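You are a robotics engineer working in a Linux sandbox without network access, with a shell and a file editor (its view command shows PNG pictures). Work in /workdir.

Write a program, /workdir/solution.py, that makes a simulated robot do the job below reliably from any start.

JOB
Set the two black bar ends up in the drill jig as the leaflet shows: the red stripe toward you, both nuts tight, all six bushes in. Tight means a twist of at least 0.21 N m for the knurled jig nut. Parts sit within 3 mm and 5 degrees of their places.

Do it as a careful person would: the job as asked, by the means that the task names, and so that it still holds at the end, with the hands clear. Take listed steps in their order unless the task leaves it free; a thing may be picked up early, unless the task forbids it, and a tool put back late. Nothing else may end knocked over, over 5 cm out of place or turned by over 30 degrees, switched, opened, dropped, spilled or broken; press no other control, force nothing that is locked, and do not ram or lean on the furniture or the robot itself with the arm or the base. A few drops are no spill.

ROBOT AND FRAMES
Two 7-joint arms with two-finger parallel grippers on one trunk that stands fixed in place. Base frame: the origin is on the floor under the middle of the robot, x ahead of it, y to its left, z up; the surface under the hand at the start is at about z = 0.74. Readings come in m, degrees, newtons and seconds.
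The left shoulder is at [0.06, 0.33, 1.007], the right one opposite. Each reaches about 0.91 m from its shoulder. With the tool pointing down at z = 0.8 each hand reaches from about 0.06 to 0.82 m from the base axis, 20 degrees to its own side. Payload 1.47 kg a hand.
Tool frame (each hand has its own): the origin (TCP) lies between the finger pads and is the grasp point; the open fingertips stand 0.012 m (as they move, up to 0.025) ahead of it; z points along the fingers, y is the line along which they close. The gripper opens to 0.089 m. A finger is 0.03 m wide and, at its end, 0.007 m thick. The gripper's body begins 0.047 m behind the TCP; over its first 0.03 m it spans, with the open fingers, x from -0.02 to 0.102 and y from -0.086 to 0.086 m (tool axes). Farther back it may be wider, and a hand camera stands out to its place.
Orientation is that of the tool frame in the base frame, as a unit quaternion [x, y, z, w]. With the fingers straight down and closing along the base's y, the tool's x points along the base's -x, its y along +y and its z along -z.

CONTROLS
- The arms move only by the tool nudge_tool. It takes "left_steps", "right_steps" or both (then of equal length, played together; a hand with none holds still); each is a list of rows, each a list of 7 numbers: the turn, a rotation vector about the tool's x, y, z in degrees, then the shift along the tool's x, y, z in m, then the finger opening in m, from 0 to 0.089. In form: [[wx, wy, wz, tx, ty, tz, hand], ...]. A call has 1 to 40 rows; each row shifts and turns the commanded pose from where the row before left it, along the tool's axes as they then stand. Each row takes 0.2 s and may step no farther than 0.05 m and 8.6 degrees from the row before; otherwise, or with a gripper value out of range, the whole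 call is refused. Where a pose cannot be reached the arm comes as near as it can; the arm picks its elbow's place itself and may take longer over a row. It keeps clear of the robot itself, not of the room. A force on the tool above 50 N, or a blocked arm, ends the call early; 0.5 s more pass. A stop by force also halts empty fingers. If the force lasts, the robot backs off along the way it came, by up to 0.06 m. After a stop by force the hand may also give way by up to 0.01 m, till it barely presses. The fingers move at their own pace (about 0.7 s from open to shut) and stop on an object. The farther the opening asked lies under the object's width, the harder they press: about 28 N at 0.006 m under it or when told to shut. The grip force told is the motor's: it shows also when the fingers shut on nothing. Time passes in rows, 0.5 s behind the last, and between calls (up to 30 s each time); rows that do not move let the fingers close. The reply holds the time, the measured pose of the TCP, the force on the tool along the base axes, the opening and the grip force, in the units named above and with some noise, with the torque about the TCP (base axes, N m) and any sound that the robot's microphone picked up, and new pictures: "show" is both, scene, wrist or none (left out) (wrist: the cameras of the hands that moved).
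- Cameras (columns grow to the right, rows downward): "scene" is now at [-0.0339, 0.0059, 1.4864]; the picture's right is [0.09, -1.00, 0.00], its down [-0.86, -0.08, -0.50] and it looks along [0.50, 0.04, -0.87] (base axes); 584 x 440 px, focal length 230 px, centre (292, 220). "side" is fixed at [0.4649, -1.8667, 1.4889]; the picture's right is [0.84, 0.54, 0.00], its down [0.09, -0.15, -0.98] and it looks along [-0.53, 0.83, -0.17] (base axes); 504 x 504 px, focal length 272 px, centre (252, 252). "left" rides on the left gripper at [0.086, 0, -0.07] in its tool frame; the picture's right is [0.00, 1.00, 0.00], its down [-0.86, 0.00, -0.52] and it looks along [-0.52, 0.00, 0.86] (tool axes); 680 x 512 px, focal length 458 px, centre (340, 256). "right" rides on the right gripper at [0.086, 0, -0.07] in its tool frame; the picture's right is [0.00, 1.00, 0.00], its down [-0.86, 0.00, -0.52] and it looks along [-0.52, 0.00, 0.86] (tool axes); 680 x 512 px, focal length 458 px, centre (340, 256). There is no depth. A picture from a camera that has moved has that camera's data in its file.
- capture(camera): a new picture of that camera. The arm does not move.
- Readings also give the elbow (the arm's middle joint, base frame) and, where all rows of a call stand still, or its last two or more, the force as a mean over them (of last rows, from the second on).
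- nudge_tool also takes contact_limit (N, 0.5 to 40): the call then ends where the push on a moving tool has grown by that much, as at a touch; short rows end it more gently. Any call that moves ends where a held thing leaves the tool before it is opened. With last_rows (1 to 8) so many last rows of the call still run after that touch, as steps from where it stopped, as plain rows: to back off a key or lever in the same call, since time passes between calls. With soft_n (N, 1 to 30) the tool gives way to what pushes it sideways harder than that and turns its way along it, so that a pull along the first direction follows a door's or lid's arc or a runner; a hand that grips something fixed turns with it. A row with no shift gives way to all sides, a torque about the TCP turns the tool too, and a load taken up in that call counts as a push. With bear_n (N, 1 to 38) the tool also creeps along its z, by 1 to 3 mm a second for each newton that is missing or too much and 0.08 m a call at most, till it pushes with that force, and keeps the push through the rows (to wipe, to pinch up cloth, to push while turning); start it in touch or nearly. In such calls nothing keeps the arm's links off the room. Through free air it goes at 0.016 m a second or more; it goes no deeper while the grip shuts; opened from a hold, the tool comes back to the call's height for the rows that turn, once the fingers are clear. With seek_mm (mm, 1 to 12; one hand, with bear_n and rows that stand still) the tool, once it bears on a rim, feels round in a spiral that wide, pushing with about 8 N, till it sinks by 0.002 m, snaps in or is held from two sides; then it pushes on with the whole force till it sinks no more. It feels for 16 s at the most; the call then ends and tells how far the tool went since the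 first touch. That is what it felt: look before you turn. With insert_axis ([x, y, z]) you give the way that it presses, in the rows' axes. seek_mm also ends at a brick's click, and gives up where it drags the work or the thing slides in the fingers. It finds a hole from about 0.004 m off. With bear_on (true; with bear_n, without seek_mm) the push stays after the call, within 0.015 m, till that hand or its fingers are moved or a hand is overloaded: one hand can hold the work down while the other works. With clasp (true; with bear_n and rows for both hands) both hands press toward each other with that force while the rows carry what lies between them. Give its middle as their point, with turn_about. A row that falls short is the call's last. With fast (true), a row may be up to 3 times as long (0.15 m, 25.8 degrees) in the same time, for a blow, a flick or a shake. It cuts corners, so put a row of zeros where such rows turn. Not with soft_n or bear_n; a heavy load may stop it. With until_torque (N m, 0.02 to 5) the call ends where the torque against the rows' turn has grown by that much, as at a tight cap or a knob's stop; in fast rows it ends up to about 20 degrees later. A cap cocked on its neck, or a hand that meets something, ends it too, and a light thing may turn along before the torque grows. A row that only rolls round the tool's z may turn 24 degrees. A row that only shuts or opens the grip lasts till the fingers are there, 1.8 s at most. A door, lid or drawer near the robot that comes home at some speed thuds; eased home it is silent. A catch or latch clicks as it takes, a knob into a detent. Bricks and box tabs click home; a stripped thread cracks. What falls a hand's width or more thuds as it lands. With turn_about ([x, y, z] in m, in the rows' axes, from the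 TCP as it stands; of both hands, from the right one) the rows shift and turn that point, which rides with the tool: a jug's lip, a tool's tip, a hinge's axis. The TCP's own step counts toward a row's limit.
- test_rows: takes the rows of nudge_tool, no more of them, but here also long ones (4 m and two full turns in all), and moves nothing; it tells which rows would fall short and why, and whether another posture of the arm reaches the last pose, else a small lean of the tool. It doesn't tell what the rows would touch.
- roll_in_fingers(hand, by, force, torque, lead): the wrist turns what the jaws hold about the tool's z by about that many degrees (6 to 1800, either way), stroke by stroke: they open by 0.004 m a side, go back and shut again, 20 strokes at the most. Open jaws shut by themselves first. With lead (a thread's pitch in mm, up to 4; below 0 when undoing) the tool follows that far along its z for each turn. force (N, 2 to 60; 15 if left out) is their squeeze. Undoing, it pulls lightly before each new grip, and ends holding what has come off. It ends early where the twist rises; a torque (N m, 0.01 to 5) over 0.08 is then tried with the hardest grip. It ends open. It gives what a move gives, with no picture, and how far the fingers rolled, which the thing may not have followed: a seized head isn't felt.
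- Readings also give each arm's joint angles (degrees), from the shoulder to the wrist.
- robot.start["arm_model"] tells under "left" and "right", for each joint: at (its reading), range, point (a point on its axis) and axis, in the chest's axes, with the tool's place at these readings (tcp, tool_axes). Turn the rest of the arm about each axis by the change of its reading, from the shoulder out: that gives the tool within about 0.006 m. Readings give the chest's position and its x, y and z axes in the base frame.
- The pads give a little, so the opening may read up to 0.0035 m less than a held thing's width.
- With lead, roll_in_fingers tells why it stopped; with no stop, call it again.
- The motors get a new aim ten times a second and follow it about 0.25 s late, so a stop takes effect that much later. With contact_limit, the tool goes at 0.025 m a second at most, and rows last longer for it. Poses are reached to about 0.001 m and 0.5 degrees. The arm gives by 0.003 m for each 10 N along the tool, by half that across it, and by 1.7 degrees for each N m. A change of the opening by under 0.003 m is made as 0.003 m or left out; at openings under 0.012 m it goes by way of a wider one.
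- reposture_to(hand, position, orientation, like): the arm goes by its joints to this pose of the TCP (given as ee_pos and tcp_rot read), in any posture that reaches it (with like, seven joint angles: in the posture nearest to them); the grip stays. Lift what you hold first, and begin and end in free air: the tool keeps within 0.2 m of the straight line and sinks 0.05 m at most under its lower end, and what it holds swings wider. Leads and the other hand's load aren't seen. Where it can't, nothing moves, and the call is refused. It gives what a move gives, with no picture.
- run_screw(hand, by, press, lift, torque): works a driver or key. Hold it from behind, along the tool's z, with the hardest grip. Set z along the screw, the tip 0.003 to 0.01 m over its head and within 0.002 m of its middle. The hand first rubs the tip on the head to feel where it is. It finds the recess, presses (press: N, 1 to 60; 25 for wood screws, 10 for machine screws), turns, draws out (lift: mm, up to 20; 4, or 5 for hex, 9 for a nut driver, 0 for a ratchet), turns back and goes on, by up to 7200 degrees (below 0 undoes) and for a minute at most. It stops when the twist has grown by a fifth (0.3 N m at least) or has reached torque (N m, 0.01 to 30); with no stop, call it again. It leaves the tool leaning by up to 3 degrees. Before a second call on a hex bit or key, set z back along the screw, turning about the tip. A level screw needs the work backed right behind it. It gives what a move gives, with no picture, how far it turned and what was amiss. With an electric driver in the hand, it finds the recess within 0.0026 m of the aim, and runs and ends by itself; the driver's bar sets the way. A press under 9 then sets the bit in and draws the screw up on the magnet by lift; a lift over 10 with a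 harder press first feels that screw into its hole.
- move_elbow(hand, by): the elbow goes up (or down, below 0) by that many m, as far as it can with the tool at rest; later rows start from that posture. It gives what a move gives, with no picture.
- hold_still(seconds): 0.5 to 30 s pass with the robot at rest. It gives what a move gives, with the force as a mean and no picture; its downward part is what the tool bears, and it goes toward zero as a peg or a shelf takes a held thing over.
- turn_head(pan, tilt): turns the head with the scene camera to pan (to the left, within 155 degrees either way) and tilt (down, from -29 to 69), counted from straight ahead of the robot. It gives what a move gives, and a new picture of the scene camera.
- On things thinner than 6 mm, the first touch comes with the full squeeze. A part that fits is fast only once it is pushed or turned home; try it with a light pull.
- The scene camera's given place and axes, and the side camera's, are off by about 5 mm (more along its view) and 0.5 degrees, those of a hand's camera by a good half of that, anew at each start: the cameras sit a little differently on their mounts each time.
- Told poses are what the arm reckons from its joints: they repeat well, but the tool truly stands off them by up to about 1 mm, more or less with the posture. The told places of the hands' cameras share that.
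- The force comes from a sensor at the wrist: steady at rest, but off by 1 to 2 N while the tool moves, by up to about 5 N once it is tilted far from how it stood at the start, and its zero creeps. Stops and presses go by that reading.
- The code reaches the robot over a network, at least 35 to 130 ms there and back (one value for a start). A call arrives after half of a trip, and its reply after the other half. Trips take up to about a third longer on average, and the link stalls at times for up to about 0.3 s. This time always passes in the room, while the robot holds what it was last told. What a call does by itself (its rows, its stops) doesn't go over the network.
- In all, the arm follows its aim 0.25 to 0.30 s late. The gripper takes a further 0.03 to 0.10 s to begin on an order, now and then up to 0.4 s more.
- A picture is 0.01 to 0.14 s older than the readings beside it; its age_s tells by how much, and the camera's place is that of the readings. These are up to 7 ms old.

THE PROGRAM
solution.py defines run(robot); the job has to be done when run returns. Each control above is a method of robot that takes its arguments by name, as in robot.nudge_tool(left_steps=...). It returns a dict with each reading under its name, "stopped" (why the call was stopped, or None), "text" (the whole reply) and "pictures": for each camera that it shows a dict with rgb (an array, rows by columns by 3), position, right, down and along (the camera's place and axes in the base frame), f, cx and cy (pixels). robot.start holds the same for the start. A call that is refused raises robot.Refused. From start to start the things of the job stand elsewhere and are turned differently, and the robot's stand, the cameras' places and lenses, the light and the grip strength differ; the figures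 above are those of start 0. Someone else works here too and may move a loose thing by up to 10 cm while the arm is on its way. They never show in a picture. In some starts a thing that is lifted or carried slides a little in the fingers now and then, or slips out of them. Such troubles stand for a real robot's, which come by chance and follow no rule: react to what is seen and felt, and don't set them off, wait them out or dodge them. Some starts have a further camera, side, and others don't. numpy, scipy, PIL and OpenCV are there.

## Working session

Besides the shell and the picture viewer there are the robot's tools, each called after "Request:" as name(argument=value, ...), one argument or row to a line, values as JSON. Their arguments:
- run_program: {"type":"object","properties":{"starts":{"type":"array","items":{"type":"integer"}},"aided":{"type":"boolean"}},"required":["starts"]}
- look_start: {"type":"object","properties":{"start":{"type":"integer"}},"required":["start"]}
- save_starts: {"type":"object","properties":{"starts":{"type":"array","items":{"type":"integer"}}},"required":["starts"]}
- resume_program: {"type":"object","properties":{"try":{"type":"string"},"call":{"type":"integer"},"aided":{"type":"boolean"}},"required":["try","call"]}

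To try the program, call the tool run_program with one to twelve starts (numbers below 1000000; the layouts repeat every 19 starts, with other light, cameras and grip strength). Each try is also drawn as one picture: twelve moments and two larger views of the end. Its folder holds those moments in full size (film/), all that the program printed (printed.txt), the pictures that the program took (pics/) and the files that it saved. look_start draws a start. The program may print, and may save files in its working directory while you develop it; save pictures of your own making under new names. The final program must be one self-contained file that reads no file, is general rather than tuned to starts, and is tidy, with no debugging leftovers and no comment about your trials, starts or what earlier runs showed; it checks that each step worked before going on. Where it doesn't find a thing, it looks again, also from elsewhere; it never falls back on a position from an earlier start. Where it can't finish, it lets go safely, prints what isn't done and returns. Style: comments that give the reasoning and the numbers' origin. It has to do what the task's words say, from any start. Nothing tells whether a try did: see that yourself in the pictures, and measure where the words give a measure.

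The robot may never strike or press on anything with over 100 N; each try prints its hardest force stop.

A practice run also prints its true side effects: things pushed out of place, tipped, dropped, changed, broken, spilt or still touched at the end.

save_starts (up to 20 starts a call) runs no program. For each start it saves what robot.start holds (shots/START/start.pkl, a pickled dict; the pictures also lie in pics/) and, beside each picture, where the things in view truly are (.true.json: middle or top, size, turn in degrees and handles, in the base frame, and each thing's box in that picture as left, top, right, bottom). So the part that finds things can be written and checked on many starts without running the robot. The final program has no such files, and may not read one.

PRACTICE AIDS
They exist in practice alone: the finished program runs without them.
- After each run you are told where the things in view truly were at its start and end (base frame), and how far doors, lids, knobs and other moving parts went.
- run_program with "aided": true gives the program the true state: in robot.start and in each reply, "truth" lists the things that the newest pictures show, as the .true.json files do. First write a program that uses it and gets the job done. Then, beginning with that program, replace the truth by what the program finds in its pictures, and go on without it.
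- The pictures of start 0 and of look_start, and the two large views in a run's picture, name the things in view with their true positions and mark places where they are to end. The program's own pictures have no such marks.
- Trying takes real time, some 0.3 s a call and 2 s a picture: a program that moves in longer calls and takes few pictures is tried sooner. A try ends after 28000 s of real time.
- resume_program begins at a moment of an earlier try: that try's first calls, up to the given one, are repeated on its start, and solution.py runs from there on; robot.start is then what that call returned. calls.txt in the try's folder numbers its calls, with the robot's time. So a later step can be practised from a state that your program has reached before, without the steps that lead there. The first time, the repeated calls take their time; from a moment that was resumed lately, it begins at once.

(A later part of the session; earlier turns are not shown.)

```bash
cd /workdir && cat src/p7_bench.py; cat d_log.py; cat build.py; cat lib.py
```

```text
# --------------------------------------------------------- knowing the bench

class Bench:
    """The two hands, and all that they have found on the bench."""

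    def __init__(self, robot):
        readings = dict(robot.start)
        self.left, self.right = self.hands = [Hand(robot, name, readings) for name in HANDS]
        self.start_views = [hand.view(robot.start) for hand in self.hands]
        self.room = Room(self.start_views)
        for hand, other in zip(self.hands, self.hands[::-1]):
            hand.room, hand.other = self.room, other
        self.hand = self.left           # the one at work; the other is parked
        self.jig = self.block = None
        self.jig_by = {}                # where each arm reckons the jig to be
        self.todo = list(STEPS)
        self.parts = []                 # those that are still to go in
        self.seated = []
        self.fallen = set()             # the kinds of part of which one may lie anyhow
        self.strays = np.zeros((0, 3))
        self.vacant = None              # the area in which nothing else stood at first
        self.whim = 0                   # after setbacks costs are varied by so much, so that other ways get a turn

    @property
    def known(self):
        return [thing for thing in (self.jig, self.block, *self.parts, *self.seated) if thing]

    @property
    def plate(self):
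        """The bridge plate, once it is on the jig."""
        return next((part for part in self.seated if part.kind is PLATE), None)

    def survey(self, attempt):
        """Looks over the bench and finds what is on it."""
        self.change_to(self.left)
        views = self.overview(attempt)
        if self.left not in self.jig_by:
            self.room.survey(views + self.start_views)
            stances = [pose(z=JIG_TOP, yaw=yaw) for yaw in range(-20, 21, 2)]
            self.jig = Thing(JIG, self.locate("jig", JIG, "green", stances, views, []))
            self.calibrate()
            self.room.survey(views + self.start_views)      # now to 2 mm instead of 8
        self.room.blank_leaflets(views)
        self.parts = [part for part in self.parts if part.base not in (None, self.block)]
        # Colours alone can't tell a part in its place in the block from one that has fallen across it.
        self.find_block(views, self.fallen if attempt % 2 == 0 else ())
        for kind in (PLATE, BAR, SLEEVE, SADDLE, NUT, *IN_BLOCK):
            for _ in range(self.missing(kind) * (kind not in self.fallen)):
                found = matches(kind, views, self.known, [(BENCH, self.room.area)], kind.rests[:1])
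                self.parts += [part for score, part in found[:1] if score > 0.3]
        if self.vacant is not None:     # what is still missing has fallen, or has been knocked over
            for kind in dict.fromkeys(step.kind for step in self.todo):
                self.find_fallen(kind, views)
        self.strays = strays(views, self.known, self.room.area)
        if self.vacant is None:
            taken = cKDTree(self.strays[:, :2]).query(MAP[..., :2], distance_upper_bound=3 * MM)[0] < 1
            self.vacant = self.room.area & ~grow(grow(taken, 6), -6)

    def overview(self, attempt):
        """Four pictures from 0.4 m up, two looking left and two right, show the whole work.

        What they have missed may show from farther ahead or farther back.
        """
        self.left.set_fingers(OPEN)
        spots = ((self.room.wall - 0.2, 90), (0.08, 90), (-0.05, -90), (0.2, -90))
        rows = (0.47, *((), (), (0.6,), (0.33,))[attempt % 4])
        return self.views_from([tool_pose(x, y, 1.08, yaw, lean=10) for x in rows for y, yaw in spots])

    def views_from(self, tools):
        """Pictures from those of some poses that the hand can get to."""
        views = []
        for tool in tools:
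            with suppress(OutOfReach):
                self.hand.travel(tool)
                views.append(self.hand.look())
        return views

    def locate(self, name, shape, colour, stances, views, known):
        frames = search(shape, colour, stances, views, known, self.room.area)
        if not frames:
            raise Trouble(f"the {name} isn't to be seen")
        return frames[0]

    def change_to(self, hand):
        if hand.other.at_work:
            hand.other.park()
        self.hand = hand
        if hand in self.jig_by:
            self.jig.frame = self.jig_by[hand]
        elif self.jig_by:
            self.calibrate()

    def calibrate(self):
        """Learns how a camera sits on its hand, from four pictures of the jig with only the wrist turned."""
        hand = self.hand
        away = self.jig.frame[:2, 3] - hand.arm.shoulder[:2]
        spot = hand.arm.shoulder[:2] + unit(away) * min(np.linalg.norm(away), 0.64)
        yaw = np.degrees(np.arctan2(away[1], away[0]))      # there the wrist would be at its stop
        views = self.views_from([tool_pose(*spot, 0.94, yaw + turn) for turn in (45, 135, 225, 315)])
        rough = self.jig.frame
        # The search widens, since a mount that is 8 mm off makes 30 px.
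        # A true fit meets about 0.9 of the edges, a false one half of them.
        for reach in (14, 28, 42, 56) if len(views) > 2 else ():
            if fit(self.jig, views, (10, 10, 0, 0, 0, 2), self.known, reach=reach, calibrate=True) > 0.7:
                self.jig_by[hand] = self.jig.frame
                return
            self.jig.frame, hand.camera.mount = rough, np.eye(4)
        raise Trouble(f"the {hand.name} camera doesn't show the jig as it should be")

    def find_block(self, views, but):
        """Finds the parts block, and what stands in it but for some kinds of part."""
        stances = [pose(z=BLOCK_TOP, yaw=yaw) for yaw in range(-20, 21)]
        block = self.block = Thing(BLOCK, self.locate("parts block", BLOCK, "beech", stances, views, [self.jig]))
        parts = [Part(kind, block.frame @ pose(0, side * y * MM, z * MM), block)
                 for kind, (y, z) in IN_BLOCK.items() for side in (1, -1)]
        fit(block, views, (3, 0, 0.5, 0, 0, 2), self.known + parts, reach=10)
        # The washers hide its ends, so the colours of what stands in it tell its place lengthwise.
        shifts = np.arange(-40, 41)
        frames = [block.frame @ pose(y=y * MM) for y in shifts]
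        scores = np.array([colour_met(part, [frame @ part.place for frame in frames], views) for part in parts])
        best = np.argmax(scores.sum(0) - 0.01 * np.abs(shifts))
        block.frame = frames[best]
        for index in np.argsort(-scores[:, best]):
            # A full place scores 0.7 or more, an empty one 0.
            if scores[index, best] > 0.35 and self.missing(parts[index].kind) and parts[index].kind not in but:
                self.parts.append(parts[index])

    def find_fallen(self, kind, views):
        """Finds the missing parts of a kind, however they lie: roughly in the overview, then from close by."""
        if self.missing(kind) == 0:
            return
        plates = [part for part in self.parts + self.seated if part.kind is PLATE]
        grounds = [(BENCH, self.vacant)]
        # It may lie on the block, on the plate, on the jig, or on what stands up to 35 mm high in the jig.
        for thing, top in [(self.block, 0), *product(plates, [12]), *product([self.jig], (0, 18, 35))]:
            area = thing.outside(MAP.reshape(-1, 3) + UP * thing.frame[2, 3]).reshape(MAP.shape[:2]) < 3 * MM
            grounds.append((thing.frame[2, 3] + top * MM, area))
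        for view, plate in product(views, plates):
            view.look_past(plate)
        spots = []
        for _, rough in matches(kind, views, self.known, grounds, kind.rests):
            spot = rough.skin.mean(0) * (1, 1, 0)
            if len(spots) == 5 or self.missing(kind) == 0:
                break
            if not self.vacant[np.linalg.norm(MAP - spot, axis=2) < 2 * CELL].any() or any(
                    np.linalg.norm(spot - other) < 0.025 for other in spots):
                continue
            spots.append(spot)
            close = self.close_views(spot, 0.92 if kind in (BAR, PLATE) else 0.88) or views
            for view, plate in product(close, plates):
                view.look_past(plate)
            near = [(z, area & (np.linalg.norm(MAP - spot, axis=2) < 0.1)) for z, area in grounds]
            resting = matches(kind, close, self.known, near, kind.rests)
            score, part = puzzle_out(kind, [rough.frame, *(part.frame for _, part in resting)], close, self.known)
            if resting and resting[0][0] > score - 0.03:        # then it lies flat, which tells its tilt best
                score, part = resting[0]
            if score > 0.35:
                self.parts.append(part)

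    def close_views(self, spot, height):
        """Pictures of a spot from several sides, by whichever hand gets there."""
        for hand in self.hands:
            self.change_to(hand)
            hand.set_fingers(OPEN)
            views = self.views_from([shifted(tool_pose(0, 0, height, yaw), spot) for yaw in (45, 135, 225, 315)])
            if len(views) > 1:
                self.room.blank_leaflets(views)
                return views
        return []

    def missing(self, kind):
        wanted = sum(step.kind is kind and not step.tighten for step in self.todo)
        return wanted - sum(part.kind is kind for part in self.parts)

    def in_sight(self, part, view):
        """Whether a picture should show enough of a part's edges to judge by, and strays hide few of them."""
        points = visible_edges(view, part, self.known)[0]
        sights = np.linspace(points, view.eye, 60)
        hidden = cKDTree(self.strays).query(sights, distance_upper_bound=3 * MM)[0].min(0) < 1
        return len(points) > 30 and hidden.mean() < 0.4

    # Choosing how to take hold

    def obstacles(self, part, around, reach=0.33):
        """Points on everything but a part, as far round a place as the hand reaches."""
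        points = np.vstack([self.strays] + [thing.skin for thing in self.known if thing is not part])
        return points[np.linalg.norm(points[:, :2] - around[:2, 3], axis=1) < reach]

    def best_turn(self, hand, part, frame, grip, turns=None):
        """Of the like poses of a part at a place, the one in which a grip suits a hand best; and the cost."""
        points, shape = self.obstacles(part, frame), hand_shape(grip.wide)

        def gap(tool):                  # the least one on the way down
            back, gaps = inverse(tool), [0.02]
            for height in (0, 0.012, 0.025, 0.045, 0.07):
                if gaps[-1] > 0:
                    gaps.append(shape.gap(apply(back, points - way_out(tool) * height)))
            return min(gaps)

        frames = [frame @ turn for turn in turns or part.kind.turns if grip.suits(frame @ turn)]
        gaps = np.array([gap(turned @ grip.tool) for turned in frames])
        frames, gaps = np.array(frames)[gaps > 0.5 * MM], gaps[gaps > 0.5 * MM]
        if len(frames) == 0:
            return np.inf, None
        tools = frames @ grip.tool
        angles, costs = hand.rate([station for tool in tools for station in stations(tool)], grip.wide)
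        costs = costs.reshape(len(tools), 3, -1).max(1) + 0.1 * np.abs(angles[::3, :, 6] - hand.angles[6])
        slant = 5 * np.abs(tools[:, 2, 1]) + 4 * (1 + tools[:, 2, 2])
        costs = costs.min(1) + 6 * np.exp(-gaps / (3 * MM)) + slant + self.whim * RANDOM.random(len(tools))
        return costs.min(), frames[costs.argmin()]

    def holds(self, part, source, target, aside=False):
        """The ways to take a part that may do for a target too, the best first: cost, hand, grip and like pose."""
        kind, holds = part.kind, []
        for grip in kind.grips if upright(source) and upright(target) else kind.fallen_grips:
            if (aside or grip.cost < ASIDE) and all(any(grip.suits(frame @ turn) for turn in kind.turns)
                                                    for frame in (source, target)):
                for hand in self.hands:
                    cost, frame = self.best_turn(hand, part, source, grip)
                    # A change of hands takes time, and the right one has farther to reach.
                    cost += grip.cost + 3 * (hand is not self.hand) + (hand is self.right)
                    if np.isfinite(cost):
                        holds.append((cost, hand, grip, frame))
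        return sorted(holds, key=lambda hold: hold[0])

    def choose(self, part, holds, target):
        """The hand, grip and like pose of the hold that is best with a target, or None."""
        best = (np.inf, None)
        for cost, hand, grip, frame in holds:
            if cost < best[0]:
                cost += self.best_turn(hand, part, target, grip)[0]
            if cost < best[0]:
                best = cost, (hand, grip, frame)
        return best[1]

    def plan(self, part, source, target, aside=False):
        return self.choose(part, self.holds(part, source, target, aside), target)

    def free_spots(self, part, rest):
        """Poses for a part on the bench: the roomiest, and of those the nearest to the jig, first."""
        ghosts = [apply(self.jig.frame @ step.seat, BAR.shape.skin) for step in STEPS if step.kind is BAR]
        taken = cKDTree(np.vstack([self.obstacles(part, self.jig.frame, 1), *ghosts, self.room.leaflets.data,
                                   MAP[grow(self.room.area, 16) & ~grow(self.room.area, 15)]])[:, :2])
        cells = MAP[::10, ::10][self.room.area[::10, ::10]]
        spots = []
        for stance in part.kind.stances(rest, BENCH, 30):
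            outline = apply(stance, part.shape.skin[::len(part.shape.skin) // 60])
            room = taken.query((cells[:, None] + outline)[..., :2])[0].min(1)
            costs = 0.1 * np.linalg.norm(cells[:, :2] - self.jig.frame[:2, 3], axis=1) - np.minimum(room, 0.05)
            costs[room < 0.01] = np.inf
            while np.isfinite(costs.min()):
                cell = cells[costs.argmin()]
                spots.append((costs.min(), shifted(stance, cell)))
                costs[np.linalg.norm(cells - cell, axis=1) < 0.035] = np.inf
        return [frame for _, frame in sorted(spots, key=lambda spot: spot[0])[:200]]

    def placings(self, part, source, rest):
        """The free spots that a part can be brought to, to rest in some way; each with the choice of hold."""
        spots = self.free_spots(part, rest)
        holds = self.holds(part, source, spots[0], aside=True) if spots else []
        for spot in spots:
            choice = self.choose(part, holds, spot)
            if choice:
                yield spot, choice

    def ways_to_drag(self, part):
        """Shifts along the bench that give a part at least 8 mm more room, the roomiest first."""
        points = np.vstack([self.obstacles(part, part.frame), self.room.leaflets.data,
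                            MAP[np.abs(MAP[..., 1] - self.room.wall) < CELL]])
        around, beside = cKDTree(points), cKDTree(points[:, :2])
        skin, bench = part.skin[::len(part.skin) // 300 + 1], cKDTree(MAP[self.room.area][:, :2])
        near, room = around.query(skin)[0].min(), beside.query(skin[:, :2])[0].min()
        ways = []
        for yaw, length in product(range(0, 360, 15), np.array([15, 25, 40, 60]) * MM):
            shift = pose(yaw=yaw)[:3, 0] * length
            gain = beside.query((skin + shift)[:, :2])[0].min() - room
            if (gain > 8 * MM and bench.query((skin.mean(0) + shift)[:2])[0] < CELL
                    and around.query(np.linspace(skin, skin + shift, 9))[0].min() > min(near, 4 * MM) - MM):
                ways.append((0.2 * length - gain, shift))
        return [shift for _, shift in sorted(ways, key=lambda way: way[0])]
# ---- development logging (not part of the final program)
import pickle as _pickle, sys as _sys, time as _time, io as _io, base64 as _b64, zlib as _zlib, builtins as _bi
_log=open('log.txt','w'); _views=[]; _fits=[]; _n=[0]; _robot=[None]
np.set_printoptions(precision=2,suppress=True,linewidth=200)
def note(*a): _bi.print(*a,file=_log,flush=True)
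def print(*a): _bi.print(*a); note('!! ',*a)
def _six(T): return np.r_[T[:3,3]*1e3,Rotation.from_matrix(T[:3,:3]).as_rotvec(degrees=True)]
class _Spy:
    def __init__(s,robot): s._r=robot; s.start=robot.start; s.Refused=robot.Refused; s.job=None
    def __getattr__(s,control):
        def call(**k):
            name=k.get('hand') or ('left' if 'left_steps' in k else 'right')
            try: r=getattr(s._r,control)(**k)
            except s.Refused as e: note('   REFUSED',control,e); raise
            _n[0]+=1
            rows=k.get(name+'_steps'); opts={a:b for a,b in k.items() if not a.endswith('_steps') and a not in('position','orientation','like','hand')}
            st=str(r['stopped'] or '').replace("the force on the tool changed by as much as was asked; the commanded pose now lies on the row's line, as far along as the tool got",'TOUCH')
            extra={a:b for a,b in r.items() if a not in('pictures','truth','text','stopped','time') and not a.startswith(('left_','right_','chest','head','stopped in')) and 'joints allow' not in a and b}
            note('   c%d %s %s%s %s t%.0f'%(_n[0],name[0],control[:5],len(rows) if rows else '',opts or '',r['time']),(np.array(r[name+'_ee_pos'])*1e3).round(1),'F',np.array(r[name+'_force']),'w%.1f'%(r[name+'_width']*1e3),'q3 %.0f'%r[name+'_joint angles'][2],'STOP '+st if st else '',extra or '')
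            if control=='roll_in_fingers' and r['stopped'] and 'rose to' not in r['stopped']: note('   TEXT',r['text'][:600])
            return r
        return call
_view=Hand.view
def _lview(self,reply):
    v=_view(self,reply); v.n=len(_views); _views.append((self.name,reply['pictures'][self.name],self.tool,float(self.read('width')),reply.get('truth'))); return v
Hand.view=_lview
_fit=fit
def _name(t): return t.kind.name if hasattr(t,'kind') else 'jig' if t.shape is JIG else 'block' if t.shape is BLOCK else '?'
def fit(thing,views,slack,others=(),pivot=None,**k):
    F=thing.frame; q=_fit(thing,views,slack,others,pivot,**k); P=F if pivot is None else pivot
    who=_sys._getframe(1).f_code.co_name
    if who in('refit','fit'): who=_sys._getframe(2).f_code.co_name
    _fits.append(dict(who=who,name=_name(thing),views=[v.n for v in views],before=F,after=thing.frame,pivot=pivot,slack=slack,mount=views[0].camera.mount,others=[(_name(o),o.frame) for o in others if o is not thing],share=q,k=k))
    if who not in('matches','match'): note('  f%d %s %s v%s share %.2f moved'%(len(_fits)-1,who,_name(thing),[v.n for v in views],q),_six(inverse(P)@thing.frame@inverse(F)@P),*(['agree %.2f'%agreement(thing,thing.kind.colour,views,others)] if who in() else []))
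    return q
def _globals():
    G={k:v for k,v in globals().items() if isinstance(v,(Kind,Shape)) or (isinstance(v,type) and v.__module__==Job.__module__)}
    G.update({'step%d'%i:s for i,s in enumerate(STEPS)}); G.update({'shape '+s.kind.name:s.kind.shape for s in STEPS}); G['robot']=_robot[0]; return G
class _P(_pickle.Pickler):
    def __init__(s,f): super().__init__(f); s.ids={id(v):k for k,v in _globals().items()}
    def persistent_id(s,o): return s.ids.get(id(o))
class _U(_pickle.Unpickler):
    def persistent_load(s,k): return _globals()[k]
def _wrap(cls,name):
    f=getattr(cls,name)
    def g(self,*a,**k):
        note('== %s'%name,*[str(x)+(str((x.frame[:3,3]*1e3).round(1)) if isinstance(x,Part) else '') for x in a if isinstance(x,(Part,Step))])
        if name=='carry_out' and self.vacant is not None:
            if self.vacant is not None: self.start_views=[]
            b=_io.BytesIO(); _P(b).dump(self); open('state_%d.z'%_n[0],'wb').write(_zlib.compress(b.getvalue())); note('   state',_n[0])
        r=f(self,*a,**k)
        if name=='survey': note('   stock',[(str(p),(p.frame[:3,3]*1e3).round().astype(int).tolist())+(() if upright(p.frame) else (p.frame[2,:3].round(2).tolist(),)) for p in self.parts if p.base is None])
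        return r
    setattr(cls,name,g)
for _m in ('carry_out','reach_for','insert','put_down','survey','move_aside','free_hand','drag_out'): _wrap(Job,_m)
_puzzle=puzzle_out
def puzzle_out(kind,*a):
    score,part=_puzzle(kind,*a); note('   puzzled',kind.name,round(score,2),(part.skin.mean(0)/MM).round(),part.frame[2,:3].round(2)); return score,part
_push=Job.push_home
def _lpush(self,tool):
    ok=_push(self,tool); note('   home' if ok else '   STUCK',round((self.hand.tool[2,3]-tool[2,3])/MM,2),self.hand.read('force')); return ok
Job.push_home=_lpush
_refit=refit
def refit(thing,starts,*a,**k):
    q=_refit(thing,starts,*a,**k)
    if _sys._getframe(1).f_code.co_name=='confirm': note('   seen',round(q,2),_six(inverse(starts[0])@thing.frame)) # _confirm
    return q
_run=run
def run(robot):
    global Job
    robot=_robot[0]=_Spy(robot)
    if '_STATE' in globals():
        _n[0]=_CALL; job=_U(_io.BytesIO(_zlib.decompress(_b64.b64decode(_STATE)))).load(); job.left.readings.update(robot.start)
        _new=Job.__new__; _init=Job.__init__
        Job.__init__=lambda self,robot: self.__dict__.update(job.__dict__)
    try: _run(robot)
    finally: _pickle.dump(_views,open('views.pkl','wb')); _pickle.dump(_fits,open('fits.pkl','wb'))
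import sys,glob,base64
args=[a for a in sys.argv[1:] if ':' not in a]
parts=sorted(glob.glob('/workdir/src/p*.py'))+args
text='\n\n'.join(open(p).read().strip('\n')+'\n' for p in parts)
for a in sys.argv[1:]:
    if ':' in a:    # RUN:CALL embeds the saved state for resume_program
        d,c=a.split(':'); f=glob.glob(f'/workdir/runs/{d}*/state_{c}.z')[0]
        text+=f'\n_CALL={c}\n_STATE={base64.b64encode(open(f,"rb").read())!r}\n'
open('/workdir/solution.py','w').write(text)
import glob,pickle,json,time,sys,os
for _f in sorted(glob.glob('/workdir/src/p*.py')): exec(compile(open(_f).read(),_f,'exec'))
from mont import mont
np.set_printoptions(precision=4,suppress=True,linewidth=170)
def tool_of(r,h):
    T=np.eye(4);T[:3,:3]=Rotation.from_quat(r[h+'_tcp_rot']).as_matrix();T[:3,3]=r[h+'_ee_pos'];return T
def start_views(i):
    st=pickle.load(open(f'/workdir/shots/{i}/start.pkl','rb'))
    return st,[View(st['pictures'][h],Camera(),tool_of(st,h),.089) for h in HANDS]
def bgr(v,g=.75): return (255*(np.clip(v.rgb,0,255)/255)**g).astype(np.uint8)[:,:,::-1].copy()
class Fake:
    """kinematic stand-in: reposture only"""
    class Refused(Exception): pass
    def __init__(s,i):
        s.start=pickle.load(open(f'/workdir/shots/{i}/start.pkl','rb')); s.state={k:v for k,v in s.start.items() if k!='pictures'}; s.n=0
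    def reposture_to(s,hand,position,orientation,like):
        s.n+=1; s.state.update({hand+'_ee_pos':position,hand+'_tcp_rot':orientation,hand+'_joint angles':like,'stopped':None}); return dict(s.state)
def fake(i):
    robot=Fake(i); readings=dict(robot.start)
    L,R=hands=[Hand(robot,n,readings) for n in HANDS]
    views=[h.view(robot.start) for h in hands]
    room=Room(views); L.other,R.other=R,L; L.room=R.room=room
    return robot,L,R,room,views
def load_views(path):
    raw=pickle.load(open(path,'rb')); cams={h:Camera() for h in HANDS}
    V=[View(p,cams[h],T,w) for h,p,T,w,_ in raw]
    truth={}
    for r in raw:
        for t in r[4] or []: truth[(t['name'],tuple(t['centre']))]=t
    return V,list(truth.values()),[r[0] for r in raw]
def mask_im(v):
    im=np.zeros(v.rgb.shape,np.uint8); im[v.mask('bench')]=(40,70,100); im[v.mask('beech')]=(0,200,200); im[v.mask('green')]=(0,160,0); im[v.mask('red')]=(0,0,255); im[v.mask('brass')]=(0,140,255)
    b,m=v.mask('black'),v.mask('metal'); im[b]=(255,0,0); im[m]=(255,255,255); im[b&m]=(255,150,150); return im
def overlay(v,things,others=(),z=1,crop=None,pad=30,g=.65):
    im=cv2.resize(bgr(v,g),None,fx=z,fy=z,interpolation=cv2.INTER_CUBIC); U=[]
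    for t in things:
        P,_=visible_edges(v,t,others); uv=v.project(P)[0]; U.append(uv)
        for u,w in (uv+.5)*z-.5: cv2.circle(im,(int(round(u)),int(round(w))),1 if z>1 else 0,(0,255,0),-1)
    if crop and len(np.vstack(U)):
        U=np.vstack(U); lo=np.maximum(U.min(0)-pad,0).astype(int)*z; hi=(U.max(0)+pad).astype(int)*z; im=im[lo[1]:hi[1],lo[0]:hi[0]]
    return im
def note(*a): pass
def job_for(d):
    i=int(d.split('start')[1].split('_')[0])%19; V,T,H=load_views(d+'/views.pkl')
    job=Job(Fake(i)); job.right.park(); job.room=job.left.room=job.right.room=Room(V[:2]); job.room.survey(V[:6])
    job.jig=Thing(JIG,search(JIG,'green',[pose(z=JIG_TOP,yaw=a) for a in range(-20,21,2)],V[2:6],[],job.room.area)[0])
    fit(job.jig,V[6:10],(10,10,0,0,0,2),reach=14,calibrate=True); job.take_stock(V[2:6]); job.left.travel(tool_pose(.45,.1,.94,180))
    return job,V,T
def map_im(job,z=1):
    im=np.zeros(job.room.area.shape+(3,),np.uint8); im[job.room.area]=(60,100,150)
    def put(P,c):
        ij=((P-MAP[0,0])[:,:2]/CELL).round().astype(int); k=(ij>=0).all(1)&(ij<im.shape[:2]).all(1); im[ij[k,0],ij[k,1]]=c if np.ndim(c)<2 else c[k]
    for th in job.known: put(th.skin,255)
    put(job.room.leaflets.data,(0,160,0))
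    h=(job.strays[:,2]-BENCH)/.075; put(job.strays,np.c_[255*(1-h),0*h,255*h].astype(np.uint8))
    return cv2.resize(im[::-1,::-1].copy(),None,fx=z,fy=z,interpolation=cv2.INTER_NEAREST)
class Run:
    def __init__(s,d):
        s.d=d=glob.glob(f'/workdir/runs/{d}*')[0] if '/' not in d else d
        s.raw=pickle.load(open(d+'/views.pkl','rb')); s.fits=pickle.load(open(d+'/fits.pkl','rb')); s.cams={h:Camera() for h in HANDS}; s.cache={}
        s.v(0).colour; s.v(1).colour
        for f in s.fits: s.cams[s.raw[f['views'][0]][0]].mount=f['mount']
    def v(s,n):
        if n not in s.cache: h,p,T,w,_=s.raw[n]; s.cache[n]=View(p,s.cams[h],T,w)
        return s.cache[n]
    def thing(s,name,F):
        K={s.kind.name:s.kind for s in STEPS}
        return Part(K[name],F) if name in K else Thing({'jig':JIG,'block':BLOCK}[name],F)
    def fit(s,i,which='after'):
        f=s.fits[i]; return s.thing(f['name'],f[which]),[s.v(n) for n in f['views']],[s.thing(*o) for o in f['others']]
    def show(s,i,z=3,crop=True,pad=25):
        t,V,O=s.fit(i); return overlay(V[-1],[t],O,z,crop,pad)
import io,zlib,__main__
def load_state(d,call,robot=None):
    f=glob.glob(f'/workdir/runs/{d}*/state_{call}.z')[0]; i=int(f.split('start')[1].split('/')[0].split('_')[0])%19; robot=robot or Fake(i)
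    G={k:v for k,v in globals().items() if isinstance(v,(Kind,Shape,type))}
    G.update({'step%d'%i:s for i,s in enumerate(STEPS)}); G.update({'shape '+s.kind.name:s.kind.shape for s in STEPS}); G['robot']=robot
    class U(pickle.Unpickler):
        def persistent_load(s,k): return G[k]
    job=U(io.BytesIO(zlib.decompress(open(f,'rb').read()))).load(); robot.state={k:v for k,v in job.left.readings.items() if k!='pictures'}
    return job
```

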